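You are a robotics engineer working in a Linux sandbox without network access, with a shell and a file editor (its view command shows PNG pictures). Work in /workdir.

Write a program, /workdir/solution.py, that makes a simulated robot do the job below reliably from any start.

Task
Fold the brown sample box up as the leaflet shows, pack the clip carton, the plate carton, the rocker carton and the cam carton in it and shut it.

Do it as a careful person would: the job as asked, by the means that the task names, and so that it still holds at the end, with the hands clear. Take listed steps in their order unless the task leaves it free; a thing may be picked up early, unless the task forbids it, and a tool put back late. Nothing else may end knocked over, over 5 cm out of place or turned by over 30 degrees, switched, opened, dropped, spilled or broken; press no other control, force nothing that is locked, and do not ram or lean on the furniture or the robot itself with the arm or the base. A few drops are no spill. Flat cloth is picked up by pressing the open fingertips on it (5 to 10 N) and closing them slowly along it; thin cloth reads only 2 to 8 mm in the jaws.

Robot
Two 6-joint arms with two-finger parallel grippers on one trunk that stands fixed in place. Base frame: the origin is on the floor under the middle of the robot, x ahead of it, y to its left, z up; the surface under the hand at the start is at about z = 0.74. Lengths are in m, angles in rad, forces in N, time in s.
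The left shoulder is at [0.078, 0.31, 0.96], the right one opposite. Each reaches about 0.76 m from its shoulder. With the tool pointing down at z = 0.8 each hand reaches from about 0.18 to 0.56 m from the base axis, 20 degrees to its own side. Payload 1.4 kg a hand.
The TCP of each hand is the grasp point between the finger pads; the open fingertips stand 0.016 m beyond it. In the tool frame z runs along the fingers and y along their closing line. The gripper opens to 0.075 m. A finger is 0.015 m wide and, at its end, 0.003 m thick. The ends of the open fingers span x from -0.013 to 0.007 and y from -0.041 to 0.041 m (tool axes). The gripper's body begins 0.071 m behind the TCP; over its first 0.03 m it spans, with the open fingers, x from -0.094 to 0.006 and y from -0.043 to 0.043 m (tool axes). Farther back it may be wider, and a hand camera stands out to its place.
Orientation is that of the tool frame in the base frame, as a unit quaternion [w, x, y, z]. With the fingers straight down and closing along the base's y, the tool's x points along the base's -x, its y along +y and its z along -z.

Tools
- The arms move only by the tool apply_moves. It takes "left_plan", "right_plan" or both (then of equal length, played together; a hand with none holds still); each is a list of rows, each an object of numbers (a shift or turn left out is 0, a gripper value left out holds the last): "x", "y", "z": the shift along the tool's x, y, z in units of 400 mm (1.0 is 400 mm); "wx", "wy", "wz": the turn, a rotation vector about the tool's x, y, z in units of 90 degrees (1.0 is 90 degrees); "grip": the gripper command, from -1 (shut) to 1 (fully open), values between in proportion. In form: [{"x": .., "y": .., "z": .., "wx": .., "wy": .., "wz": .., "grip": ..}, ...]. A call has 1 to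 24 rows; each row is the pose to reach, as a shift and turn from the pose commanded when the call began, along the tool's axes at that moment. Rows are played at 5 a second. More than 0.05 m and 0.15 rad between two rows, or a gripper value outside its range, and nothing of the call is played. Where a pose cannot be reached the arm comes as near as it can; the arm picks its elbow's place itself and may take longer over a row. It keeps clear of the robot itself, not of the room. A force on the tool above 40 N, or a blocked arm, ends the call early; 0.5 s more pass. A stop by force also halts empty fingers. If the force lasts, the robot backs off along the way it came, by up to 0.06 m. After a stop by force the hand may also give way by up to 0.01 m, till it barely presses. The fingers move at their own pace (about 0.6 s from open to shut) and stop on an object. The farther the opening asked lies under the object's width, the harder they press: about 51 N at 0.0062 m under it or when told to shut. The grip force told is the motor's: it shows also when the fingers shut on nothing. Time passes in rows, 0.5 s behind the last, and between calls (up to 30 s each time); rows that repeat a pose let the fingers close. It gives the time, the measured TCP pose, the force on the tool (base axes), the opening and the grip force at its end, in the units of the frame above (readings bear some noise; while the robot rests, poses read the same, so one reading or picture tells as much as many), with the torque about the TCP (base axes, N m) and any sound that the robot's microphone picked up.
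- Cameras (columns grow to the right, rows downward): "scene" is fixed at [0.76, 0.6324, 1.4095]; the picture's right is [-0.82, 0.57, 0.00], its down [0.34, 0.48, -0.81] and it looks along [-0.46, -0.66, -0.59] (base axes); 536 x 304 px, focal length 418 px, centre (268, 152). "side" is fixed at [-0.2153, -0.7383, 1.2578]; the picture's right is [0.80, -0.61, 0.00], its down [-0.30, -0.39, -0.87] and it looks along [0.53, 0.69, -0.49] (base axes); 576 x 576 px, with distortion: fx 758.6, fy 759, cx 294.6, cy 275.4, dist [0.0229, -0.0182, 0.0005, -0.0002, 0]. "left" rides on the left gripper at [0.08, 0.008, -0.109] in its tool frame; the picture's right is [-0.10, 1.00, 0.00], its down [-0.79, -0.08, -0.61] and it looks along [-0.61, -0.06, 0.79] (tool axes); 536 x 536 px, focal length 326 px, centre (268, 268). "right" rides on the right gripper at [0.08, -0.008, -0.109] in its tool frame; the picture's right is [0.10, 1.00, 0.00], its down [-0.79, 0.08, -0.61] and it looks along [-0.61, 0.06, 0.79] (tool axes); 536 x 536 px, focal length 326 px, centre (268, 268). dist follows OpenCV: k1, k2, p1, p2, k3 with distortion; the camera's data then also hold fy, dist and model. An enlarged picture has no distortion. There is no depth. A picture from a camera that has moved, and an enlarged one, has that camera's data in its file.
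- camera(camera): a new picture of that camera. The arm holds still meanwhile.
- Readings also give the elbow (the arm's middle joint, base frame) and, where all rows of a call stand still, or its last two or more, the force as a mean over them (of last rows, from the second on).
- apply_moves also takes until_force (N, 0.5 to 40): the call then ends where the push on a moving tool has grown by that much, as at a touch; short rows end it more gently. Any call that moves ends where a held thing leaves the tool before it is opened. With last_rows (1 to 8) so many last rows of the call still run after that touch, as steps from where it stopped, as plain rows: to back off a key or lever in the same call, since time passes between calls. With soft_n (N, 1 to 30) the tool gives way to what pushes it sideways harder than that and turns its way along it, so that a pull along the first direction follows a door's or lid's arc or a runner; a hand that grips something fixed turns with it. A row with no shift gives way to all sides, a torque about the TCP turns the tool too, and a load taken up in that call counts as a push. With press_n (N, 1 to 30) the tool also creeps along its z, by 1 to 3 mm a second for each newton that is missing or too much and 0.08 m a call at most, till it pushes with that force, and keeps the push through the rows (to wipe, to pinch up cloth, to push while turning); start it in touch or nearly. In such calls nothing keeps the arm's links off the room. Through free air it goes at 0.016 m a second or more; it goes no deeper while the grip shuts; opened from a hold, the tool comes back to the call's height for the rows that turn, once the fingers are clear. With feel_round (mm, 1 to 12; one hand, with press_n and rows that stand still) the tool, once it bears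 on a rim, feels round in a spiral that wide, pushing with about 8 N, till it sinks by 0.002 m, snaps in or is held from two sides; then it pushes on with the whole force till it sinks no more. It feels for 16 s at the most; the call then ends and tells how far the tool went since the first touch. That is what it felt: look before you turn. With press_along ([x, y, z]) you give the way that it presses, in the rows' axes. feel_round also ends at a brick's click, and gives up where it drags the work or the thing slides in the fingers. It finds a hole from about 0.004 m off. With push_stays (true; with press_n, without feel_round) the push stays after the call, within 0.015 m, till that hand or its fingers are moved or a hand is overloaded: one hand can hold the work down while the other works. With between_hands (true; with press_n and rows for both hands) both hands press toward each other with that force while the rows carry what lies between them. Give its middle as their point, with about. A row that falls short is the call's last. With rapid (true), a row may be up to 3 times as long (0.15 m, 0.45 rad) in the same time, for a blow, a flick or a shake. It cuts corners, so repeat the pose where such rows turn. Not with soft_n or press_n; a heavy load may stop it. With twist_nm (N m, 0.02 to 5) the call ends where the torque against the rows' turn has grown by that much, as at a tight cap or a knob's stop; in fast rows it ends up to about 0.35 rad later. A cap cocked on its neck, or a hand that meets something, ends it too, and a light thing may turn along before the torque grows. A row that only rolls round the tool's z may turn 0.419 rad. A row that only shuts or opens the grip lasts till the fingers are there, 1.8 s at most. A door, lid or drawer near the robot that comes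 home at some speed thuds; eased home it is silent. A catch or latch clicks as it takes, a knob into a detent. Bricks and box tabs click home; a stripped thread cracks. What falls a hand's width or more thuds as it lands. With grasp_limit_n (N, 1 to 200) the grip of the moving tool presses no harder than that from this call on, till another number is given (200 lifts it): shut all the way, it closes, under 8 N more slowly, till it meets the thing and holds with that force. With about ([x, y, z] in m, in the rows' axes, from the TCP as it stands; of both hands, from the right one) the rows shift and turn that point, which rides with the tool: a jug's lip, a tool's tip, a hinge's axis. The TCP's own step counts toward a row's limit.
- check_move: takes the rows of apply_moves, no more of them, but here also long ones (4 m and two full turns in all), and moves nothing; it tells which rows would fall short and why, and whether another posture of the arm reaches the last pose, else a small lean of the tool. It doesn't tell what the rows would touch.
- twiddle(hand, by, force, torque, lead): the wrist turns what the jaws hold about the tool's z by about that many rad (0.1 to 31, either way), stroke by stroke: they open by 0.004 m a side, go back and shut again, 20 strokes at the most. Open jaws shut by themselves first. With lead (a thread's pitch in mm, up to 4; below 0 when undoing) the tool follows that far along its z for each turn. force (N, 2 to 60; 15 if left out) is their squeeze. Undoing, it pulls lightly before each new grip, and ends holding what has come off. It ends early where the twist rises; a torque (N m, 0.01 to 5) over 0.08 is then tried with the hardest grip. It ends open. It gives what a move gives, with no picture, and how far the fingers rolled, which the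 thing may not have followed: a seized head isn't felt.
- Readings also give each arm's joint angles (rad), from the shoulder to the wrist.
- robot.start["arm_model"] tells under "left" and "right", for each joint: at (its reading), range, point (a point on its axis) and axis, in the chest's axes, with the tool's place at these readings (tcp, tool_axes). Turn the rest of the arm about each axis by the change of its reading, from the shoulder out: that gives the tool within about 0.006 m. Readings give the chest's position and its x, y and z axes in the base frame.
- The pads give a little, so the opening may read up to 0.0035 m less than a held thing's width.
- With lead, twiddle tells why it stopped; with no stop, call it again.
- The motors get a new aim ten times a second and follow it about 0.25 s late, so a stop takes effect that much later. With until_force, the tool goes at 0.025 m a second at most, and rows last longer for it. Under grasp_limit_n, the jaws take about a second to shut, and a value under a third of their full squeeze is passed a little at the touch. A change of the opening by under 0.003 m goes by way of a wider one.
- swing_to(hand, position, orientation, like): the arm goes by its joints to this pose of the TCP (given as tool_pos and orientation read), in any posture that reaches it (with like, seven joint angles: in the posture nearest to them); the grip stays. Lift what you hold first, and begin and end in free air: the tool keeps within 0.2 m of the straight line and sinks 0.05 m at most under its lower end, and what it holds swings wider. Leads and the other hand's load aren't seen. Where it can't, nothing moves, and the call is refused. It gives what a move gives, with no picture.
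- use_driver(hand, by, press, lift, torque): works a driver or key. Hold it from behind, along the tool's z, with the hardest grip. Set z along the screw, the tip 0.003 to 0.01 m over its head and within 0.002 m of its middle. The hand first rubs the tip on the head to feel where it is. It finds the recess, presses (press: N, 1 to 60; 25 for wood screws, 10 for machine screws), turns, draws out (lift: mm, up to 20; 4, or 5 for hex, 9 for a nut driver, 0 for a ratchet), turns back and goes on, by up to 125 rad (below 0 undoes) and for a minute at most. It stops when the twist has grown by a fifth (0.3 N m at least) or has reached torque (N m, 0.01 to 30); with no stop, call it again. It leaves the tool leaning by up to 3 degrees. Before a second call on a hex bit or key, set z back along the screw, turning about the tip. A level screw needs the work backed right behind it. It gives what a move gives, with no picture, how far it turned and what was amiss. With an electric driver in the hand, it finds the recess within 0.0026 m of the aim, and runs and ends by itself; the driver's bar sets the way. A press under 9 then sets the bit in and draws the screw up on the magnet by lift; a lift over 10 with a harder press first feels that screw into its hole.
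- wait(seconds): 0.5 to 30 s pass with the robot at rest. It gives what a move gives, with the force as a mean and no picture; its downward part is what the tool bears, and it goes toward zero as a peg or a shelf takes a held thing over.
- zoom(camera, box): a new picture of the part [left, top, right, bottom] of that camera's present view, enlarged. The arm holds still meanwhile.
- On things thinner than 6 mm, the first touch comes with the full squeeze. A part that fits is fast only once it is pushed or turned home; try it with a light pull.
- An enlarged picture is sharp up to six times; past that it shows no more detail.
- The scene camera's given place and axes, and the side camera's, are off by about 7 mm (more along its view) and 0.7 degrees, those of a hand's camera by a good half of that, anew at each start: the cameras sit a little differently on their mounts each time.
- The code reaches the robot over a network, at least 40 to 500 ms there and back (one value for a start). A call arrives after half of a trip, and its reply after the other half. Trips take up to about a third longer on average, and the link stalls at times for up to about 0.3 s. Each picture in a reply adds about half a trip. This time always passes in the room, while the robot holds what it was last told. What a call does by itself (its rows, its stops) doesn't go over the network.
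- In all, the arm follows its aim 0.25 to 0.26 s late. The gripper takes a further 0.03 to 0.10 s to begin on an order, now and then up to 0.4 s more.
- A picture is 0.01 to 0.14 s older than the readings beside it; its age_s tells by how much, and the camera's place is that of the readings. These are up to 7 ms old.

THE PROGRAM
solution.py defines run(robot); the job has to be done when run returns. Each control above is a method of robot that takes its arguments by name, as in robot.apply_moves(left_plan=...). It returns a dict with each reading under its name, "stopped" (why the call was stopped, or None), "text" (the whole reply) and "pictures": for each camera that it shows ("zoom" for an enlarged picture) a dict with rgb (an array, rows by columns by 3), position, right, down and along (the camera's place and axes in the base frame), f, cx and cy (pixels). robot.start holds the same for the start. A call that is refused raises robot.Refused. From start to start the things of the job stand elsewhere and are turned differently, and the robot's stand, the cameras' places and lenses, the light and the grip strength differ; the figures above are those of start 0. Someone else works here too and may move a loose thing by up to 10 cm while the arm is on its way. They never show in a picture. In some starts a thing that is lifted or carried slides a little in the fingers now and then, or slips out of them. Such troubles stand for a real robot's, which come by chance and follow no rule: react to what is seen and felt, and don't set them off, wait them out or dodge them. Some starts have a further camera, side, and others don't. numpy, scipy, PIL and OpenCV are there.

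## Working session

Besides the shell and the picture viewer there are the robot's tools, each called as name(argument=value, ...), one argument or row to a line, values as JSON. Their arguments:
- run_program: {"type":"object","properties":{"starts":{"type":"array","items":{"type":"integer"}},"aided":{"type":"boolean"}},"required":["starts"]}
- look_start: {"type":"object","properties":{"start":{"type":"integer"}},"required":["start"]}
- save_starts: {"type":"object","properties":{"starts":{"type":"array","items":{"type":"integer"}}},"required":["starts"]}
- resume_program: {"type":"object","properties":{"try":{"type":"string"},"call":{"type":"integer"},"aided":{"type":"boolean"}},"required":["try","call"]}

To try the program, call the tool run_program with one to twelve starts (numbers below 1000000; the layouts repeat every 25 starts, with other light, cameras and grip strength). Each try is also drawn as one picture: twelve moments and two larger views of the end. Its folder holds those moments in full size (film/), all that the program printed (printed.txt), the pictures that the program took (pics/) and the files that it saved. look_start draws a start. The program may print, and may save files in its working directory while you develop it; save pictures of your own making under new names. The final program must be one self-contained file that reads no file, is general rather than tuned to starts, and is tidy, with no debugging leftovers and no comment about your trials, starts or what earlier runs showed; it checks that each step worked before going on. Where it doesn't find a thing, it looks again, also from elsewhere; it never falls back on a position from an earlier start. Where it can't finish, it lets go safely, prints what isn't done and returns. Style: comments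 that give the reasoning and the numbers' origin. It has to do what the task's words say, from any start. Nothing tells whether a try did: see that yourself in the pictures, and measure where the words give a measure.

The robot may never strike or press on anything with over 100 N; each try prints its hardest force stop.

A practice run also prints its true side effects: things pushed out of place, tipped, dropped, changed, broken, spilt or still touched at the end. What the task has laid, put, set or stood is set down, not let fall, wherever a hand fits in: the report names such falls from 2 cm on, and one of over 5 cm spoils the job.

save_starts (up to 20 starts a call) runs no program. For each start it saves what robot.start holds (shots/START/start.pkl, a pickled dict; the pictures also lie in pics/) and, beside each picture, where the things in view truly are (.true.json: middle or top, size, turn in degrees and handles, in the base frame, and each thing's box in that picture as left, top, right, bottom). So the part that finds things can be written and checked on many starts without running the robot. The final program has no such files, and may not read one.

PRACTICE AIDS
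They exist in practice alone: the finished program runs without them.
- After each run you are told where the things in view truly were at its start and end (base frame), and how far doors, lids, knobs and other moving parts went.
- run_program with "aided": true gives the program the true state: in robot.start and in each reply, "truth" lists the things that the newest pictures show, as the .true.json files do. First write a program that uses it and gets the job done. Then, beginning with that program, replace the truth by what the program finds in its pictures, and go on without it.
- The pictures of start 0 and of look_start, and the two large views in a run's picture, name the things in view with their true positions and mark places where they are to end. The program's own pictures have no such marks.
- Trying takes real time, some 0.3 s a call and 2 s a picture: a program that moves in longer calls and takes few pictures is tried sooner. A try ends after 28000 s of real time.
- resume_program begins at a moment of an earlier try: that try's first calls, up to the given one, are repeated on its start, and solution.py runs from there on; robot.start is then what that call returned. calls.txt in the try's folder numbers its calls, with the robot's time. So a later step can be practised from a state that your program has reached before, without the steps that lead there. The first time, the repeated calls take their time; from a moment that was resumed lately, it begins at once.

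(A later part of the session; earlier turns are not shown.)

```bash
cd /workdir && head -c 29000 src/50_steps.py
```

```text
# ---------------------------------------------------------------- the folding steps

def stays(bent):
    """Where a crease comes to rest after it was bent so far: it gives back 24 degrees and a good quarter of the rest."""
    return max(0.0, 0.73 * (bent - 24))


def jaw_axes(out, sense, tilt, lean):
    """Tool axes for jaws that close across a crease. out leads from the inner finger to the outer one; tilt
    raises the outer finger; lean turns the hand about the closing line, toward its camera."""
    y, z = sense * (out * cos(tilt) + Z * sin(tilt)), out * sin(tilt) - Z * cos(tilt)
    return np.array([np.cross(y, z), y, z]).T @ rot(-Y * lean * DEG)


class Step:
    """A piece of work on the box: its folds before, those that change, the ways to do it and the help it needs."""

    moves = np.eye(4)[None]  # where the step takes its keys along to, in the box frame
    keeps_off = BEHIND_FINGERS  # the balls that must not meet the box

    def __init__(self, name, folds, result, choice, helps=()):
        self.name, self.folds, self.result, self.choice, self.helps = name, dict(folds), result, choice, helps

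    def ways(self, *styles):
        return Choice([self.way(*style) for style in itertools.product(*styles)])


class Pinch(Step):
    """Bend a panel at the blank's rim with one hand.

    The inner fingertip pins the blank behind the crease while the outer one presses on the panel's edge.
    Tilting the hand about the inner tip then lifts the edge by friction. From a panel that already stands
    high enough, shutting the jaws goes on to fold it over. A flat panel takes three pinches.
    """

    PRESS = 22  # N; with less the inner tip slides

    def __init__(self, folds, name):
        panel, angle, crease = PANELS[name], max(0, folds[name]), PANELS[name].crease
        if name == "inner wall":
            angle, crease = angle + folds["wall top"], PANELS["wall top"].crease
        self.out, self.length, self.angle = panel.out, panel.edge - crease, angle
        self.middle = panel.out * crease + (-205 * Y if "wing" in name else 0)
        self.rise = self.length * sin(angle)
        self.inset = min(31 if angle < 10 else 52, FULL_GAP - 5 - self.length * cos(angle))
        self.tilt = 30 if angle > 10 or self.length > 40 else 27
        # From a lower start the edge meets the rubber pad too squarely to slide along it.
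        self.folding = angle > 29 and name != "inner wall"
        self.bent = self.tilt + self.span(self.tilt)[0]
        if self.folding:
            # A short inset leaves the fingertip no lever. At 135 degrees a side's ears run into the blank.
            # The flap has to stay springy, since only its push on the inner wall keeps the lid shut.
            self.bent = 108 if "flap" in name else 125 if self.inset < 42 else 152 if "side" in name else 178
        ways = self.ways((1, -1), (0, 8, 16))
        super().__init__(name, folds, {name: min(stays(135) if "side" in name else 90, stays(self.bent))}, ways)

    def span(self, tilt):
        """The angle between panel and closing line, and the opening, while the edge sticks to the finger."""
        steep = math.asin(min(0.9, (self.rise + self.inset * sin(tilt)) / self.length)) / DEG
        steep = max(steep, self.angle)
        return steep, self.length * cos(steep) + self.inset * cos(tilt)

    def way(self, sense, lean):
        def at(tilt, gap, press=0, grip=None, pull=0, share=0, height=CARD):
            tip = np.array([7 if lean else 0, -sense * gap / 2, TIP])
            return key(jaw_axes(self.out, sense, tilt, lean), tip, self.middle - self.inset * self.out + height * Z,
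                       gap, grip, -press * Z - pull * self.out, tip + share * sense * gap * Y)

        # At a flat panel the outer tip goes down onto the table, a card's thickness lower, and bears some of the press.
        low, share = (-2.3, 0.12) if self.angle < 10 else (0, 0)
        first, last = self.span(0)[1], self.span(self.tilt)[1]
        phases = {
            "above": [at(low, FULL_GAP, height=70)],
            "near": [at(low, FULL_GAP, height=max(15, self.rise + 10))],
            "press": [at(low, FULL_GAP), at(low, FULL_GAP, 6, share=share), at(low, FULL_GAP, self.PRESS, share=share)],
            "grip": [at(low, gap, self.PRESS, share=share) for gap in np.arange(70, first, -5)]
            + [at(low, first, self.PRESS, first - 10, 3, share)] * 3,
            "lift": [at(tilt, self.span(tilt)[1], self.PRESS, self.span(tilt)[1] - 20, 5 - 5 * tilt / self.tilt)
                     for tilt in np.linspace(low + 5, self.tilt, 6)],
        }
        if self.folding:
            # Once the panel lies flat on the outer finger, that finger's tip goes round the crease with it.
            def beyond(angle, pull):
                radius = self.inset * sin(self.tilt)
                ahead, up = self.inset + radius * cos(angle), radius * sin(angle)
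                gap = math.hypot(ahead, up)
                return at(math.atan2(up, ahead) / DEG, gap, self.PRESS, gap - 2, pull, -0.3 * cos(angle))

            shutting = np.linspace(last - 15, self.inset * cos(self.tilt), 4)
            fold = [at(self.tilt, gap, self.PRESS, gap - 3, 5) for gap in shutting]
            fold += [beyond(angle, 6 * sin(angle)) for angle in np.linspace(90 + self.tilt, self.bent, 5)]
            phases["fold"] = fold + fold[-1:] * 7 + [at(self.tilt, gap, self.PRESS) for gap in (last - 10, last, last + 5)]
        phases["open"] = [at(self.tilt, FULL_GAP, self.PRESS / 2)]
        phases["leave"] = [at(self.tilt, FULL_GAP, height=15), at(10, FULL_GAP, height=75)]
        return Way(phases, lean * 4e-4)

    def run(self, hands):
        hands.go("near")
        hands.go("press", 5)
        # A flat edge needs a hard squeeze to stick to the finger; later on that would only shift the blank.
        hands.go("grip", 40, grasp_limit_n=18 if self.angle < 10 else 9)
        hands.go("lift", 40)
        if self.folding:
            hands.go("fold", 40, grasp_limit_n=20)
        hands.go("open", 6)
        hands.go("leave")


@functools.lru_cache
def holds(ear):
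    """Ways to grip an ear's side at its other end and to press it on the table."""
    away, across, ways = -PANELS[ear].out, PANELS[PANELS[ear].parent].out, []
    for sense, lean in itertools.product((1, -1), (-15, 0, 15, 28, 40)):
        R = rot(np.cross(Z, across) * Ear.SIDE_LEAN * DEG) @ facing(bearing(sense * away), lean, bearing(away))
        fingers = (finger_points(R, 3, 22) - (0, 0, TIP)) @ R.T
        place = (64 - (fingers @ away).max()) * away + (HALF_BASE + 2.5) * across + 25 * Z
        wide, shut = (key(R, (0, 0, TIP), place, *jaws) for jaws in ((40,), (3, 0, -8 * Z)))
        ways.append(Way({"above": [raised(wide, 60)], "down": [shut]}, abs(lean) * 1e-4))
    return Choice(ways)


class Ear(Step):
    """Sweep an ear round with the shut fingers. The other hand holds the side, which is limp and would only tip."""

    SIDE_LEAN = 6  # degrees outward, which keeps the ear's lower edge off the blank
    HEIGHT = 18  # of the fingertips

    def __init__(self, folds, name):
        panel = PANELS[name]
        self.along, self.across = panel.out, PANELS[panel.parent].out
        self.corner = (HALF_BASE + 3) * self.across + panel.crease * self.along
        self.radius, self.first = panel.edge - panel.crease - 18, min(folds[name], 80) - 22
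        # A back ear has to rest quite square, or the back wall jams under it; for that it is laid flat on its side.
        # A front ear that rests beyond square would be in the inner wall's way.
        self.last = 176 if "back" in name else 160
        ways = self.ways(range(0, 360, 45), [(0, 0), *itertools.product((20, 35), range(0, 360, 45))])
        super().__init__(name, folds, {name: 90 if "back" in name else 83}, ways, [Help(holds(name), None, folds, BEHIND_FINGERS)])

    def ray(self, angle):
        return self.along * cos(angle) - self.across * sin(angle)

    def way(self, camera_side, leaning):
        R = facing(camera_side, *leaning)
        tip, points = lowest_corner(R, 4), finger_points(R, 4, WALL + 3 - self.HEIGHT)

        def at(angle, push=0):
            ahead = self.ray(angle + 90)
            touch = foremost(points, ahead @ R)
            place = self.corner + self.radius * self.ray(angle) - CARD / 2 * ahead + (self.HEIGHT + (touch - tip) @ R[2]) * Z
            return key(R, touch, place, 4, force=push * ahead)

        return Way({
            "above": [raised(at(self.first), 60)],
            "down": [at(self.first)],
            "sweep": [at(angle, 1.5) for angle in np.linspace(self.first + 22, self.last, 11)] + [at(self.last, 2.5)] * 4,
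            "leave": [at(145), at(115), raised(at(100), 60)],
        }, leaning[0] * 2e-4 + abs(heading(camera_side) @ self.across) * 0.003)

    def run(self, hands):
        hands.go("down", 15)
        hands.go("sweep", 6)
        hands.go("leave", 15)


class Roll(Step):
    """Raise the front wall, roll the inner wall over the ears and press it home, while the other hand pins the base.

    The shut fingers get under the inner wall's lifted edge and take it up. Then the jaws open, the
    inner tip pushing the inner wall down while the outer one backs the front wall, and shut on both.
    """

    REACH = 36  # mm from the inner wall's crease to the fingertip; with less, the wall top would bend instead

    def __init__(self, folds):
        self.wall, self.bent = folds["front wall"], folds["wall top"] + folds["inner wall"]
        ways = self.ways((1, -1), (5, 15, 28), (-35, -25), (48, 20, -35))
        result = {name: 90 for name in PANELS if "front" in name or "side" in name or name in ("wall top", "inner wall")}
        # The fingertips' long side lies across the wall's top, so that they can't miss it.
        styles = itertools.product((-130, -110, -90, -70, -50, 50, 70, 90, 110, 130), range(-45, 46, 15), (-62, 62))
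        seats = [pressing(facing(camera_side, lean, 0), (0, 0, TIP), (x, HALF_BASE - 5, WALL + 4), 30, abs(lean) * 2e-4)
                 for camera_side, lean, x in styles]
        helps = [Help(pins(((0, -30, CARD), (0, -15, CARD))), None, folds), Help(Choice(seats), ["held"], FLAT)]
        super().__init__("front wall", folds, result, ways, helps)

    def way(self, sense, lean, under, aside):
        def at(ahead, height, tilt, gap=3, force=(0, 0), grip=None):
            return key(jaw_axes(Y, sense, tilt, lean), (7, -sense * gap / 2, TIP), (-sense * aside, HALF_BASE + ahead, height),
                       gap, grip, (0, *force))

        def beneath(wall, bent, reach=self.REACH):
            """Where the fingertip is when its back bears the inner wall; wall and wall top measure 52 mm."""
            ahead, height, _ = 52 * heading(wall) + reach * heading(wall + bent) + 3 * heading(wall + bent - 90)
            return ahead, max(height + CARD / 2, 4)

        def rising(wall, bent, gap, push=2.5):
            """The inner wall gives by 18 degrees under the push that raises the front wall."""
            ahead, height = beneath(wall, max(bent, self.bent + min(18, wall - self.wall)))
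            return at(ahead, height, under, gap, push * unit((-height, ahead)))

        def rolled(angle, press, short=0):
            """The inner tip on the inner wall, which points so far below the level; the outer tip stays put."""
            ahead, height = -4 - self.REACH * cos(angle) - 4 * sin(angle), 54 - (self.REACH + 4) * sin(angle)
            gap = math.hypot(2 - ahead, height - 20)
            return at(ahead, height, math.atan2(20 - height, max(2 - ahead, 25)) / DEG, gap, (0, -press), gap - short)

        start, outside = beneath(self.wall - 12, self.bent), beneath(self.wall, self.bent, WALL)[0] + 14
        outside = max(outside, start[0])
        return Way({
            "above": [at(outside, start[1] + 65, under)],
            "down": [at(outside, start[1], under)],
            # The jaws open wide early, so that the outer tip comes at the front wall from outside and not from above.
            "raise": [at(*start, under)] + [rising(wall, 0, np.interp(wall, (25, 65), (3, FULL_GAP)))
                                            for wall in np.linspace(self.wall, 82, 10)],
            "over": [rising(87, 58, FULL_GAP, 3), rising(87, 76, 62, 3), at(-34, 58, under, 50, (0, -4))],
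            "tuck": [at(-38, 42, -30, 50, (0, -5))] * 2,
            "close": [rolled(30, 6), rolled(40, 7)],
            "push": [rolled(50, 8, 3), rolled(60, 8, 4), rolled(60, 8, 4)],
            "shut": [rolled(75, 8, 6), rolled(90, 8, 10), rolled(90, 8, 12), rolled(90, 8, 12)],
            "held": [at(-8.5, 22, 3, 10, (0, -4), 0)] * 2,
            "open": [at(-40, 22, 0, FULL_GAP)],
            "leave": [at(-40, 50, 0, FULL_GAP), at(-20, 100, 0, FULL_GAP)],
        }, abs(lean - 15) * 2e-4 + (under + 35) * 3e-4)

    def run(self, hands):
        hands.go("down")
        hands.go("raise", 10)
        hands.go("over", 8)
        hands.go("tuck", 5)
        hands.go("close", 4, grasp_limit_n=10)
        hands.go("push", 4, grasp_limit_n=25)
        hands.go("shut", 4, grasp_limit_n=200)
        hands.expect_gap(6)
        hands.go("held", 4, grasp_limit_n=25)
        hands.press(1)
        hands.go("held", 4, grasp_limit_n=8)
        hands.dismiss("open", "leave")
        hands.go("open", 6)
        hands.go("leave")


def lid_point(back, lid, along, inward=0.0):
    """Where a point lies (y, z in mm) that is so far along the lid from its crease and so far off its inner face."""
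    total = back + lid
    return np.array([-HALF_BASE - WALL * cos(back) - along * cos(total) + inward * sin(total),
                     CARD / 2 + WALL * sin(back) + along * sin(total) + inward * cos(total)])


class LiftLid(Step):
    """Lift the lid by a wing, held so lightly that it swivels between the pads, so that it stays off the table."""

    UP = 68

    def __init__(self, folds):
        self.back = folds["back wall"]
        ways = self.ways((1, -1), (90, -90), (18, 30))
        helps = [Help(pins(((-30, 15, CARD), (30, 15, CARD))), None, {**folds, "back wall": self.UP + 5})]
        super().__init__("back wall", folds, {"back wall": 20}, ways, helps)

    def way(self, wing, camera_side, lean):
        def at(angle, gap, pull=0):
            R = facing(camera_side, lean * angle / self.UP, 90)
            return key(R, (0, 0, 8), (wing * 72.3, *lid_point(angle, 0, 95, 22)), gap, gap if gap > 3 else 0,
                       pull * (Z * cos(angle) + Y * sin(angle)))

        return Way({
            "above": [raised(at(self.back, 45), 60)],
            "down": [at(self.back, 45)],
            "grip": [at(self.back, 3)] * 3,
            "lift": [at(angle, 3, 2) for angle in np.linspace(self.back + 5, self.UP, 9)] + [at(self.UP, 3, 2)] * 10,
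            "lower": [at(angle, 3) for angle in np.linspace(self.UP - 8, 25, 4)],
            "open": [at(25, 45)],
            "leave": [raised(at(25, 45), 55)],
        }, lean * 2e-4)

    def run(self, hands):
        hands.go("down")
        hands.go("grip", 6, grasp_limit_n=10)
        hands.go("lift")
        hands.go("lower")
        hands.go("open", 10)
        hands.go("leave")


class Shut(Step):
    """Stand the back wall up and lay the lid over, its wings inside the sides and its flap inside the inner wall.

    The flap stands out too far to go in by itself. So while the rear fingertip takes the lid down,
    the front one curls the flap under until its edge is behind the inner wall.
    """

    ALONG = 109  # mm from the lid's crease to the rear fingertip

    def __init__(self, folds):
        self.back, self.lid, self.flap = folds["back wall"], folds["lid"], folds["lid flap"]
        pin = Help(pins(tuple((x, y + 3, CARD + CARTON[2]) for x, y in SLOTS[2:]), 15),
                   ("above", "down", "raise", "over"), {**folds, "back wall": 90, "lid": 25})
        ways = self.ways((1, -1), (5, 20), (-35, 0, 35), (-40, -20))
        super().__init__("lid", folds, {"back wall": 90, "lid": 90, "lid flap": 85}, ways, [pin])

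    def way(self, sense, lean, x, under):
        def cage(back, lid, push, depth=25, off=2, gap=60):
            """The lid's end with its flap loosely between the jaws, its edge on the rear finger's pad."""
            total = back + lid
            R = jaw_axes(-Y, sense, np.clip(total - 105, under, 0), lean)
            return key(R, (0, sense * (gap / 2 - off), TIP - depth), (x, *lid_point(back, lid, LID)), gap,
                       force=push * (Y * sin(total) + Z * cos(total)))

        def on_top(lid, press, gap, tilt=0, pull=0, along=self.ALONG):
            """The rear fingertip on the lid."""
            return key(jaw_axes(-Y, sense, tilt, lean), (7, sense * gap / 2, TIP), (x, *lid_point(90, lid, along, -2)),
                       gap, force=-press * Z - pull * Y)

        def roof(lid, flap, reach=30, press=1.5):
            """The front fingertip on the flap, too."""
            ahead, inward = LID - self.ALONG + reach * cos(flap) + 2 * sin(flap), 2 + reach * sin(flap) - 2 * cos(flap)
            return on_top(lid, press, math.hypot(ahead, inward), math.atan2(inward, ahead) / DEG + lid - 90, 1.2)

        done = on_top(90, 0, 38, -15)
        return Way({
            "above": [raised(cage(self.back, self.lid, 0, -45, 15, FULL_GAP), 25)],
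            "down": [cage(self.back, self.lid, 0, depth, 15, FULL_GAP) for depth in (-25, 25)],
            "raise": [cage(angle, self.lid, 1.3) for angle in np.linspace(self.back, 90, 9)],
            "over": [cage(90, 10, 1.8), cage(90, 18, 1.8, gap=66), on_top(24, 2, FULL_GAP, along=116)],
            "wings": [on_top(lid, 2, FULL_GAP, along=along) for lid, along in ((30, 114), (40, 112), (50, 110), (62, 109))],
            "flap": [roof(62, flap) for flap in np.linspace(self.flap, 108, 7)]
            + [roof(lid, 108) for lid in (62, 62, 66, 70, 73, 76)]
            + [roof(79, 106, 26, 2), roof(81, 104, 20, 2.5), roof(81, 102, 12, 2.5), on_top(82, 2.5, 38, -15)],
            "home": [on_top(90, 6, 38, -15)] * 5,
            "leave": [done, raised(done, 60), raised(on_top(90, 0, 38, along=30), 160)],
        }, lean * 2e-4 + abs(x) * 1e-4 + (under + 40) * 3e-4)

    def run(self, hands):
        for phase in ("down", "raise", "over"):
            hands.go(phase, 15)
        hands.dismiss("wings", "flap", "home", "leave")
        hands.go("wings", 6, grasp_limit_n=15)
        hands.go("flap")
        hands.go("home", 6)
        hands.go("leave")


# ---------------------------------------------------------------- moving things

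class Carry(Step):
    """Take a carton from one pose to another, both in the box frame."""

    def __init__(self, folds, name, source, target):
        self.source, self.target = source, target
        super().__init__(name, folds, {}, self.ways((0, 90, 180, 270), (0, 180), (-15, 0, 15, 30, 45)))

    def way(self, turn, flip, lean):
        width = CARTON[0 if turn % 180 else 1]

        def at(carton, yaw, gap, grip=None, press=0):
            return key(carton[:3, :3] @ facing(yaw, lean), (0, 0, TIP - 6), carton[:3, 3] / MM + 11 * Z, gap, grip, -press * Z)

        take, put = at(self.source, turn, width, 0), at(self.target, turn + flip, width, 0)
        wide, loose = at(self.source, turn, width + 20), at(self.target, turn + flip, width + 7)
        return Way({
            "above": [raised(wide, 70)],
            "down": [wide],
            "grip": [take] * 3,
            "lift": [raised(take, 75)],
            "over": [raised(put, 75)],
            "lower": [raised(put, 8), at(self.target, turn + flip, width, 0, 2)],
            "open": [loose],
            "leave": [raised(loose, 70)],
        }, abs(lean) * 2e-4 + (0.015 if turn % 180 else 0))

    def run(self, hands):
        hands.go("down", 15)
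        hands.go("grip", 6, grasp_limit_n=25)
        hands.go("lift", 15)
        hands.expect_gap(CARTON[1] - 5)
        hands.swing("over")
        hands.expect_gap(CARTON[1] - 5)
        hands.go("lower", 8)
        hands.go("open")
        hands.go("leave", 15)


class Drag(Step):
    """Draw a carton that is too far off to be gripped over the table, with the hand stretched out on its side."""

    keeps_off = ALL_BALLS

    def __init__(self, folds, name, source, target, box):
        self.source, self.target, self.box = source, target, box
        self.moves = np.array([np.eye(4), target @ inv(source)])
        super().__init__(name, folds, {}, self.ways(SIDES, (-12, 0, 12), (-105, -85, -65, 65, 85, 105), (35, 48, 55, 60, 64)))

    def way(self, side, aside, camera_side, lean):
        home = bearing(apply(inv(self.box), ARM_BASE[side]) - self.source[:3, 3])
        R = facing(home + aside + camera_side, lean, home + aside)
        # Pressed much farther ahead of its middle, the carton would tip up.
        return pressing(R, lowest_corner(R, 4), self.source[:3, 3] / MM + CARTON[2] * Z + 5 * heading(home), 4, lean * 1e-4, Z)

    def run(self, hands):
        hands.drag()


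class Slide(Step):
    """Slide the blank over the table under a fingertip of each hand: the pads grip card twice as well as the table does."""

    keeps_off = ALL_BALLS

    def __init__(self, folds, move):
        self.moves = np.array([np.eye(4), move])
        front, rear = ((40, 110), (-30, -90, -150, -215)) if folds["front wall"] < 15 else ((20, -25), (-150, -215))
        front, rear = (pins(tuple((0, y, CARD) for y in ys), 6) for ys in (front, rear))
        super().__init__("box", folds, {}, front, [Help(rear, None, folds)])

    def run(self, hands):
        hands.drag()


class Shift(Step):
    """Slide the locked tray over the table, held by one of its walls."""

    def __init__(self, folds, move):
        self.moves = np.array([np.eye(4), move])
        super().__init__("box", folds, {}, self.ways((Y, X, -X), (-35, 0, 35), (1, -1), (0, 15, 30)))

    def way(self, out, along, sense, lean):
        place = (HALF_BASE - 4 * out[1]) * out + along * np.cross(Z, out) + 27 * Z
        wide, shut = (key(jaw_axes(out, sense, 0, lean), (0, 0, TIP), place, *gap) for gap in ((32,), (3 + 7 * out[1], 0)))
        return Way({"above": [raised(wide, 60)], "down": [wide], "grip": [shut] * 3, "leave": [wide, raised(wide, 60)]},
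                   lean * 2e-4 + 0.02 * abs(out[0]))

    def run(self, hands):
        hands.go("down", 15)
        hands.go("grip", 6, grasp_limit_n=20)
        hands.take_along({hands.side: hands.plan.way.phases["grip"][0]})
        hands.go("leave", 10)


def next_fold(folds, slack):
    """The leaflet's next step for a box that is folded so far; None once it is shut.

    slack tells for each panel how many degrees it may stay short, since it has not got further in earlier tries.
    """
    def short(wanted):
        return next((name for name, angle in wanted.items() if folds[name] < angle - slack[name]), None)

    if folds["back wall"] < 12:
        if max(folds[name] for name in PANELS if "ear" in name) < 25 and (name := short({"right side": 77, "left side": 77})):
            return Pinch(folds, name)
        if name := short({"left back ear": 85, "right back ear": 85}):
            return Ear(folds, name)
    if folds["front wall"] < 15:
        if name := short({"left front ear": 74, "right front ear": 74}):
            return Ear(folds, name)
        if folds["front wall"] + folds["wall top"] + folds["inner wall"] < 18:
            return Pinch(folds, "inner wall")
    if not is_locked(folds):
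        return Roll(folds)
    if folds["back wall"] < 12:
        name = short({"right lid wing": 83, "left lid wing": 83, "lid flap": 48})
        return Pinch(folds, name) if name else LiftLid(folds)
    return Shut(folds) if folds["back wall"] + folds["lid"] < 175 else None


def agenda(folds, slack):
    """All the steps that are left, if each goes as planned."""
    step = next_fold(folds, slack)
    return [step] + agenda({**folds, **step.result}, slack) if step else []
```

```bash
cd /workdir && cat src/60_sight.py src/65_scene.py
```

```text
# ---------------------------------------------------------------- pictures

# Colours are told apart by two ratios that shade leaves alone: warm is ln(red / blue), and green is
# ln(green) less the mean of the other two. Both count from the blue table's, which takes a camera's cast out.
# Grey is then 0.35 warm and the card 0.8; the floor is as warm as the card, but 0.1 less green.
GREY = 0.35
FINGERTIP_ROW, PALM_ROW = 215, 380  # where the hand begins in its own camera's pictures


def ramp(values, low, high):
    return np.clip((values - low) / (high - low), 0, 1)


def sample(image, pixels):
    return ndimage.map_coordinates(image, [pixels[..., 1], pixels[..., 0]], order=1, output=np.float32)


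def fill(mask, pixels, value=1):
    """Paint the convex hull of some pixels."""
    hull = cv2.convexHull(np.clip(pixels * 16, -1e6, 1e6).round().astype(np.int32))
    cv2.fillConvexPoly(mask, hull, value, shift=4)


class View:
    """A picture from a hand's camera, with the joint angles at which it was taken."""

    def __init__(self, arm, other, picture):
        self.arm, self.q, self.camera = arm, arm.q, arm.camera_pose(arm.q)
        red, green, blue = cv2.split(np.log(cv2.GaussianBlur(picture["rgb"].astype(np.float32), (0, 0), 0.8) + 6))
        colours = np.array([red - blue, green - (red + blue) / 2, (red + green + blue) / 3])
        palm = np.median(colours[:, 440:500, 150:400], axis=(1, 2))
        table = np.abs(colours[0] - palm[0] + 0.42) < 0.2
        reference = np.median(colours[:, table], axis=1) if table.sum() > 5000 else palm + (-GREY, 0.04, 1)
        self.warm, self.green, self.light = colours - reference[:, None, None].astype(np.float32)
        self.free = self.unhidden(other)
        card = ramp(self.warm, 0.5, 0.65) * ramp(self.warm, 1.5, 1.3) * ramp(abs(self.green - 0.04), 0.12, 0.08)
        self.card = (2 * card - 1) * self.free
        self.table = (abs(self.warm) < 0.17) & (abs(self.green) < 0.07) & (self.light > -0.9)
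        self.label = (self.warm > 0.15) & (self.warm < 0.6) & (abs(self.green + 0.03) < 0.15)

    def coloured(self, carton):
        return CARTON_COLOURS[carton](self.warm, self.green) & (self.free > 0)

    def sees(self, points):
        pixels, depths = self.arm.project(self.camera, points)
        return (sample(self.free, pixels) > 0.99) & (depths > 0.05) & (unit(self.camera[:3, 3] - points)[:, 2] > 0.45)

    def pixels(self, points):
        return self.arm.project(self.camera, points)[0]

    def unhidden(self, other):
        """1 where the robot doesn't hide the table."""
        free, own = np.ones(self.warm.shape, np.uint8), self.arm.balls
        free[PALM_ROW:] = 0
        ring = np.array([heading(angle)[:2] for angle in range(0, 360, 30)])
        blots = [(own[finger], RADII[finger] + 0.004) for finger in np.arange(FINGERS.stop).reshape(2, -1)]
        blots += [(centre[None], radius + 0.015) for centre, radius in [*zip(other.balls, RADII), *zip(own[-6:], RADII[-6:])]]
        for centres, radii in blots:
            pixels, depths = self.arm.project(self.camera, centres)
            if depths.min() > 0.03:
                fill(free, (pixels[:, None] + (self.arm.focal * radii / depths)[:, None, None] * ring).reshape(-1, 2), 0)
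        beam = np.array(list(itertools.product(*np.linspace(*BEAM, 12).T)))
        pixels, depths = self.arm.project(self.camera, beam)
        if depths.max() > 0.03:
            fill(free, pixels[depths > 0.03], 0)
        return free

    def silhouette(self, solids, fine=1):
        """A mask of some convex solids, with so many cells to a pixel."""
        mask = np.zeros(np.multiply(self.free.shape, fine), np.uint8)
        for corners in solids:
            fill(mask, (self.pixels(corners) + 0.5) * fine - 0.5)
        return mask

    def covered(self, evidence, solids):
        """The sum of some evidence over what these solids would cover."""
        mask = self.silhouette(solids)
        return cv2.mean(evidence, mask)[0] * cv2.countNonZero(mask)

    def offset(self, solids, reach):
        """By how many pixels, up to reach, the card lies off these solids."""
        padded = np.pad(self.card[::2, ::2], reach // 2)
        scores = cv2.matchTemplate(padded, self.silhouette(solids)[::2, ::2].astype(np.float32), cv2.TM_CCORR)
        return 2.0 * (np.array(cv2.minMaxLoc(scores)[3]) - reach // 2)

    def match(self, box, folds, reach, shift=0):
        """Find the box's outline against the table, within reach pixels of where it is expected.

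        Returns which of the EDGES were found, the pixels where, and the outline's normals there.
        """
        pixels, ahead = np.moveaxis(self.pixels(np.vstack(folded(box, folds, EDGES))).reshape(-1, 2, 2), 1, 0)
        normals, mask = unit(ahead - pixels)[:, ::-1] * (1, -1), self.silhouette(folded(box, folds), 4)
        beside = np.array([sample(mask, (pixels + 0.5 + d * normals) * 4 - 0.5) for d in (-5, -0.4, 0.4, 5)]) > 0.5
        outward = beside[:2].any(0).astype(int) - beside[2:].any(0)
        which = np.flatnonzero(outward)
        pixels, normals = pixels[which] + shift, normals[which] * outward[which, None]
        steps = np.arange(-reach - 4, reach + 4.1, 0.5)
        across = pixels[:, None] + steps[:, None] * normals[:, None]
        warm, card = sample(self.warm, across), sample(self.card, across)
        i = np.arange(8, len(steps) - 8)
        plain = (card[:, i - 8] > 0) & (card[:, i - 5] > 0) & (card[:, i + 8] < -0.9) & (warm[:, i + 8] < 0.25)
        crossing = plain & (warm[:, i] >= 0.45) & (warm[:, i + 1] < 0.45)
        found = np.flatnonzero(crossing.any(1))
        j = i[np.where(crossing, np.abs(steps[i]), np.inf).argmin(1)][found]
        distance = steps[j] + 0.5 * (warm[found, j] - 0.45) / (warm[found, j] - warm[found, j + 1])
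        return which[found], pixels[found] + distance[:, None] * normals[found], normals[found]


def rim_points(box, folds):
    return np.vstack(folded(box, folds, EDGES))[::2]


def misfit(views, matches, points):
    """How many pixels these rim points lie off the places where they were found."""
    return np.concatenate([dot(view.pixels(points[which]) - pixels, normals)
                           for view, (which, pixels, normals) in zip(views, matches)])


def adjust(residuals, start, expected, spread, scale):
    """Robust least squares for numbers that are known beforehand to within a spread.

    Neighbouring edge points err alike, so about nine of them count as one measurement good to scale pixels.
    """
    x = (start - expected) / spread
    for _ in range(2):
        r = residuals(expected + x * spread)
        J = np.array([(residuals(expected + (x + step) * spread) - r) / 0.01 for step in 0.01 * np.eye(len(x))]).T
        change = np.zeros(len(x))
        for width in scale * np.array((8, 4, 2, 1.5, 1.5, 1.5)):
            weighted = J.T / (1 + ((r + J @ change) / width) ** 2) / (9 * scale ** 2)
            change = -np.linalg.solve(weighted @ J + np.eye(len(x)), weighted @ r + x)
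        x = x + change
    return expected + x * spread


def calibrate(arms, views, matches, box, scale):
    """Fit both arms' errors and the flat blank's place to its outline in many views. Returns that place."""
    def residuals(numbers):
        for arm, errors in zip(arms.values(), numbers[3:].reshape(2, 4, 6)):
            arm.set_errors(errors)
            own = [view for view in views if view.arm is arm]
            for view, camera in zip(own, arm.camera_pose(np.array([view.q for view in own]))):
                view.camera = camera
        return misfit(views, matches, apply(on_table(*numbers[:3]), rim))

    rim = rim_points(np.eye(4), FLAT)
    start = np.r_[place_of(box), np.ravel([arm.errors for arm in arms.values()])]
    best = adjust(residuals, start, np.r_[start[:3], np.tile(USUAL_ERRORS.ravel(), 2)],
                  np.r_[0.05, 0.05, 10, np.tile(ERROR_SPREAD.ravel(), 2)], scale)
    residuals(best)
    return on_table(*best[:3])


# ---------------------------------------------------------------- the table from above

CELL, CORNER = 0.005, np.array([-0.2, -0.9])
CELLS = np.moveaxis(np.indices((260, 370)), 0, -1) * CELL + CORNER


def from_above(views, image_of, height=0.0):
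    """Each view's image of a level plane, as a map of CELLS, and where the view has that plane in clear sight."""
    points = np.c_[CELLS.reshape(-1, 2), np.full(CELLS.size // 2, TABLE + height)]
    seen = [view.sees(points) for view in views]
    maps = [sample(np.float32(image_of(view)), view.pixels(points)) * sight for view, sight in zip(views, seen)]
    return np.reshape(maps, (-1, *CELLS.shape[:2])), np.reshape(seen, (-1, *CELLS.shape[:2]))


def cells_of(points):
    """Where points lie in such a map, as its column and row."""
    return ((points[..., :2] - CORNER) / CELL)[..., ::-1]


def footprint(solids):
    mask = np.zeros(CELLS.shape[:2], np.uint8)
    for corners in solids:
        fill(mask, cells_of(corners))
    return mask > 0


def distance_to(mask):
    return ndimage.distance_transform_edt(~mask) * CELL if mask.any() else np.ones(mask.shape)


def patches_of(mask, cells):
    """The connected parts of a mask that have so many cells at least."""
    labels, _ = ndimage.label(mask)
    return [labels == i for i, size in enumerate(np.bincount(labels.ravel())) if i and size >= cells]


def find_box(views, folds, yaws):
    """Where the box's shape covers the most card, and the share of that shape which is seen to be card."""
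    maps, seen = from_above(views, lambda view: view.card, 0.005)
    card, best = (maps.sum(0) / np.maximum(seen.sum(0), 1)).astype(np.float32), (-1, None)
    for yaw in yaws:
        shape = footprint(folded(on_table(*CELLS[65, 65], yaw), folds))[:131, :131]
        rim = (distance_to(shape) < 0.02) & ~shape
        scores = cv2.filter2D(card, -1, shape - 0.5 * rim, borderType=cv2.BORDER_CONSTANT) / (shape.sum() + 0.5 * rim.sum())
        if scores.max() > best[0]:
            best = scores.max(), on_table(*CELLS.reshape(-1, 2)[scores.argmax()], yaw)
    return best[::-1]


class Unknown:
    """Stands for the ground until it has been seen: anything ahead may be as tall as the leaflet."""

    @staticmethod
    def distance(points):
        return np.maximum(points[..., 2] - TABLE - Ground.LEAFLET_HEIGHT, 0.3 - points[..., 0])


class Ground:
    """The table's outline and the things on it that are to stay as they are."""

    LEAFLET_HEIGHT, LEAFLET_LEAN, CLUTTER_HEIGHT = 0.27, 33, 0.035

    def __init__(self, views, box, own_things):
        maps, seen = from_above(views, lambda view: view.table)
        share = maps.sum(0) / np.maximum(seen.sum(0), 1)
        table = ndimage.binary_opening(share > 0.25, iterations=2)
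        outline = footprint([CELLS[sum(patches_of(table, 150), np.zeros_like(table))]])
        self.inside = distance_to(~outline) - distance_to(outline)
        foreign = (self.inside > 0.015) & seen.any(0) & (distance_to(footprint(own_things)) > 0.02)
        clutter = foreign & (share < 0.3)
        large = sorted(patches_of(clutter, 400), key=lambda patch: cdist(CELLS[patch], [box[:2, 3]]).min())
        self.to_clutter, self.to_tall = distance_to(clutter), distance_to(sum(large[1:], np.zeros_like(table)))
        self.leaflets = [self.foot_of(CELLS[patch], box) for patch in large[:1]]

    @staticmethod
    def foot_of(cells, box):
        """The frame and the length of the leaflet's foot: its longest straight border that faces the box."""
        feet = []
        for angle in range(-90, 90):
            behind, along = ((cells - box[:2, 3]) @ heading(a)[:2] for a in (angle, angle + 90))
            border = along[behind < behind.min() + 0.02]
            middle = (behind.min(), (border.min() + border.max()) / 2, 0)
            feet.append((len(border) * (behind.min() > 0), on_table(*box[:2, 3], angle) @ pose(p=middle), np.ptp(border)))
        return max(feet, key=lambda foot: foot[0])[1:]

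    def on_table(self, points):
        """How far points lie inside the table's outline."""
        return sample(self.inside, cells_of(points))

    def clearance(self, points):
        """How far points on the table lie from all that stands on it."""
        return sample(self.to_clutter, cells_of(points))

    def distance(self, points):
        """How far points in the air lie from it. The leaflet leans back; other large things count as upright."""
        height = points[..., 2] - TABLE
        distance = np.minimum(np.maximum(self.clearance(points), height - self.CLUTTER_HEIGHT),
                              np.maximum(sample(self.to_tall, cells_of(points)), height - self.LEAFLET_HEIGHT))
        for foot, length in self.leaflets:
            x, y, _ = np.moveaxis(apply(inv(foot), points), -1, 0)
            before = height * sin(self.LEAFLET_LEAN) - x * cos(self.LEAFLET_LEAN)
            beside, above = abs(y) - length / 2 - 0.01, height - self.LEAFLET_HEIGHT
            distance = np.minimum(distance, np.maximum.reduce([before, beside, above]))
        return distance


# ---------------------------------------------------------------- the cartons

CARTON_COLOURS = {
    "clip carton": lambda warm, green: (warm > 1.25) & (green > 0.22),  # yellow
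    "plate carton": lambda warm, green: (warm < -0.27) & (green < 0.08),  # blue
    "rocker carton": lambda warm, green: (warm > 0.9) & (green < -0.28),  # red
    "cam carton": lambda warm, green: (warm < 0.5) & (green > 0.17),  # green
}


def climb(score, start, steps, rounds):
    """The numbers near a start that score best, by ever finer steps along each."""
    best, value = np.array(start, float), score(start)
    for fineness in 0.5 ** np.arange(rounds).repeat(2):
        for step in np.vstack([np.diag(steps), -np.diag(steps)]) * fineness:
            while (better := score(best + step)) > value:
                best, value = best + step, better
    return best, value


def hulls_of(mask):
    """The convex hulls of a mask's patches, with those that nearly touch taken as one."""
    labels, hulls = ndimage.label(ndimage.maximum_filter(mask, 5))[0] * mask, np.zeros(mask.shape, np.uint8)
    for i in np.flatnonzero(np.bincount(labels.ravel())[1:] > 20) + 1:
        fill(hulls, np.argwhere(labels == i)[:, ::-1])
    return hulls


def fit_carton(views, name, near):
    """How well a carton of this colour matches the views near a point (1 at best), and its pose."""
    def corners(place, swollen=1):
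        return [apply(on_table(*place), CARTON_CORNERS * swollen)]

    def score(place):
        return sum(view.covered(image, corners(place)) for view, image in zip(views, evidence))

    views = [view for view in views if view.sees(corners((*near, 0))[0]).mean() > 0.7]
    views = sorted(views, key=lambda view: np.linalg.norm(view.camera[:3, 3] - (*near, TABLE)))[:4]
    if not views:
        return 0.0, None
    hulls = [hulls_of(view.coloured(name)) for view in views]
    # The label's coloured border is too thin to show from afar, so white beside a hull counts nearly as much.
    evidence = [np.float32(np.where(hull, 1, np.where(view.label, 0.8, -1))) * view.free for view, hull in zip(views, hulls)]
    place, _ = max((climb(score, (*near, yaw), (0.008, 0.008, 12), 5) for yaw in range(0, 180, 45)), key=lambda fit: fit[1])
    area = sum(view.covered(view.free, corners(place)) for view in views) + 1
    own, around = (sum(view.covered(hull, corners(place, swollen)) for view, hull in zip(views, hulls))
                   for swollen in (1, (1.6, 1.8, 1)))
    return min(score(place) - 2 * (around - own), 1.5 * own) / area, on_table(*place)


def find_carton(views, name):
    """The pose of a carton, wherever these views show it; None if they don't."""
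    maps, seen = from_above(views, lambda view: view.coloured(name), CARTON[2] / 2 * MM)
    likely = ndimage.gaussian_filter(maps.sum(0) / np.maximum(seen.sum(0), 1), 3)
    peaks = np.argwhere((likely > 0.1) & (likely == ndimage.maximum_filter(likely, 15)))
    fits = [fit_carton(views, name, CELLS[tuple(peak)]) for peak in peaks]
    return max(fits + [(0.52, None)], key=lambda fit: fit[0])[1]
# ---------------------------------------------------------------- looking

def lookouts(arm):
    """Some thousand postures from which a hand's camera looks down at the table."""
    low, high = (-1.3, -0.6, 0.6, math.pi - 1.1, -0.8, -1.9), (1.3, 1.3, 2.7, math.pi + 0.5, 0.8, 1.9)
    q = np.random.default_rng(0).uniform(low, high, (30000, 6))
    q[:, 3] -= q[:, 1] + q[:, 2]  # what was drawn is the hand's whole pitch
    x, _, z = chain(arm.side, q)[2][:, :3, 3].T
    return q[(joint_room(q) > 0.1) & (x > 0.2) & (z > TABLE + 0.1) & (z < TABLE + 0.42)]


class Scene:
    """What is known of the things on the table."""

    def __init__(self):
        self.ground, self.box, self.folds, self.cartons = Unknown, on_table(0.4, 0, 0), dict(FLAT), {}

    @property
    def packed(self):
        """The cartons that lie in the box, with their poses in its frame."""
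        local = {name: inv(self.box) @ carton for name, carton in self.cartons.items()}
        return {name: T for name, T in local.items() if is_locked(self.folds) and abs(T[:2, 3]).max() < HALF_BASE * MM}

    def move_box(self, box):
        self.cartons.update({name: box @ T for name, T in self.packed.items()})
        self.box = box


class Eyes:
    """Takes the hands' cameras to where they see best, and keeps the scene up to date."""

    def __init__(self, mover):
        self.mover, self.arms, self.scene = mover, mover.arms, mover.scene
        self.lookouts = {side: lookouts(arm) for side, arm in self.arms.items()}

    def picture(self, side):
        picture = self.mover.rig.call("camera", camera=side)["pictures"][side]
        return View(self.arms[side], self.arms[OTHER[side]], picture)

    def in_sight(self, side, points):
        """For each lookout: which points it has in the clear part of its picture, and where its camera is."""
        arm = self.arms[side]
        cameras = arm.camera_pose(self.lookouts[side])
        pixels, depths = arm.project(cameras, points)
        aside, row = abs(pixels[..., 0] - arm.centre[0]), pixels[..., 1]
        steep = unit(cameras[:, None, :3, 3] - points)[..., 2] > 0.5
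        return (depths > 0.1) & (aside < 255) & (row > 12) & (row < FINGERTIP_ROW + aside / 4) & steep, cameras[:, :3, 3]

    def look_from(self, side, merits, target=None):
        """A view from the best lookout that the arm can get to."""
        postures = self.lookouts[side][np.argsort(-merits)[:1500]]
        postures = postures[self.mover.planner.free_room(side, postures, FULL_GAP, alone=True) > 0.025]
        for q in postures[:20]:
            try:
                needed = balls(side, np.linspace(self.arms[side].q, q, 5)[1:], FULL_GAP)
                if target is not None:
                    needed = np.vstack([needed, needed[-1:] + 0.7 * (target - needed[-1, 0])])
                self.mover.make_room(OTHER[side], needed)
                self.mover.swing(side, q)
                return self.picture(side)
            except Setback:
                self.mover.let_go()
        raise Setback(f"the {side} camera can't get a view")

    def survey(self):
        """Views that together cover all within reach."""
        spots = np.array([(x, y, TABLE) for x in np.arange(0.2, 0.9, 0.05) for y in np.arange(-0.7, 0.75, 0.05)])
        spots = spots[np.hypot(spots[:, 0], np.maximum(abs(spots[:, 1]) - 0.25, 0)) < 0.87]
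        views, wanted = [], np.ones(len(spots))
        for side in SIDES * 3:
            self.mover.rig.set_grip(side, 4)
            sight = self.in_sight(side, spots)[0]
            views.append(self.look_from(side, sight @ wanted))
            wanted *= 1 - 0.8 * sample(views[-1].free, views[-1].pixels(spots))
        return views

    def align(self, views, matches):
        """Take the newest views into the calibration, first roughly and then ever more finely."""
        scene, new = self.scene, views[len(matches):]
        for reach in (24, 12, 5, 3):
            shifts = [view.offset(folded(scene.box, FLAT), 80) if reach == 24 else 0 for view in new]
            found = [view.match(scene.box, FLAT, reach, shift) for view, shift in zip(new, shifts)]
            scene.box = calibrate(self.arms, views, matches + found, scene.box, reach / 6)
        matches += found

    def get_bearings(self):
        """Find the blank and the table, and learn the arms' errors from many views of the blank."""
        scene, views, matches = self.scene, self.survey(), []
        scene.box, share = find_box(views, FLAT, range(-110, 70, 6))
        if share < 0.3:
            raise Setback("the blank is not in sight")
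        self.align(views, matches)
        scene.ground = Ground(views, scene.box, folded(scene.box, FLAT))
        rim = np.vstack(folded(scene.box, FLAT))[::3]
        for side in SIDES:
            sight, places = self.in_sight(side, rim[rim[:, 0] > 0.17])
            good = np.minimum(sight.mean(1), 0.6) * 20 - 10 * np.maximum(places[:, 2] - TABLE - 0.3, 0)
            for _ in range(10):
                # The less a posture is like the earlier ones, the more it tells.
                novelty = cdist(self.lookouts[side], [view.q for view in views if view.arm.side == side], "seuclidean",
                                V=self.lookouts[side].var(0)).min(1)
                views.append(self.look_from(side, good + novelty))
                self.align(views, matches)
        matches = [view.match(scene.box, FLAT, 3) for view in views]
        scene.box = calibrate(self.arms, views, matches, scene.box, 0.5)
        scene.cartons = {name: carton for name in CARTON_COLOURS if (carton := find_carton(views, name)) is not None}
        own_things = folded(scene.box, FLAT) + [apply(carton, 1.4 * CARTON_CORNERS) for carton in scene.cartons.values()]
        scene.ground = Ground(views, scene.box, own_things)

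    def views_of(self, points):
        """Ever more views of some points, each from another direction."""
        middle, views = points.mean(0), []
        sights = {side: self.in_sight(side, points) for side in SIDES}
        while True:
            merits = {}
            for side, (sight, places) in sights.items():
                earlier = [-Z] + [unit(view.camera[:3, 3] - middle) for view in views]
                novelty = np.minimum(cdist(unit(places - middle), earlier).min(1), 0.7)
                travel = abs(self.lookouts[side] - self.arms[side].q).max(1)
                merits[side] = 10 * sight.mean(1) + 4 * novelty - 8 * np.linalg.norm(places - middle, axis=1) - 0.2 * travel
            side = max(SIDES, key=lambda side: merits[side].max())
            views.append(self.look_from(side, merits[side], middle))
            yield views

    def look_at_box(self, name, earlier):
        scene = self.scene
        points = np.vstack([corners for panel, corners in zip(PANELS, folded(scene.box, scene.folds))
                            if panel == name or ("lid" in panel if "lid" in name else "side" in panel or "front" in panel)])
        for views in itertools.islice(self.views_of(points[::3]), 2):
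            pass
        self.track(views, name, earlier)
        self.note_cartons(views)

    def note_cartons(self, views):
        """Bring up to date the cartons whose places these views show."""
        for name, carton in list(self.scene.cartons.items()):
            if name not in self.scene.packed:
                score, found = fit_carton(views, name, carton[:2, 3])
                if score > 0.52:
                    self.scene.cartons[name] = found

    def look_at_carton(self, name):
        near = self.scene.cartons.pop(name)
        for views in itertools.islice(self.views_of(apply(near, CARTON_CORNERS * (3, 4, 1))), 3):
            found = find_carton(views, name)
            if found is not None:
                self.scene.cartons[name] = found
                return
```

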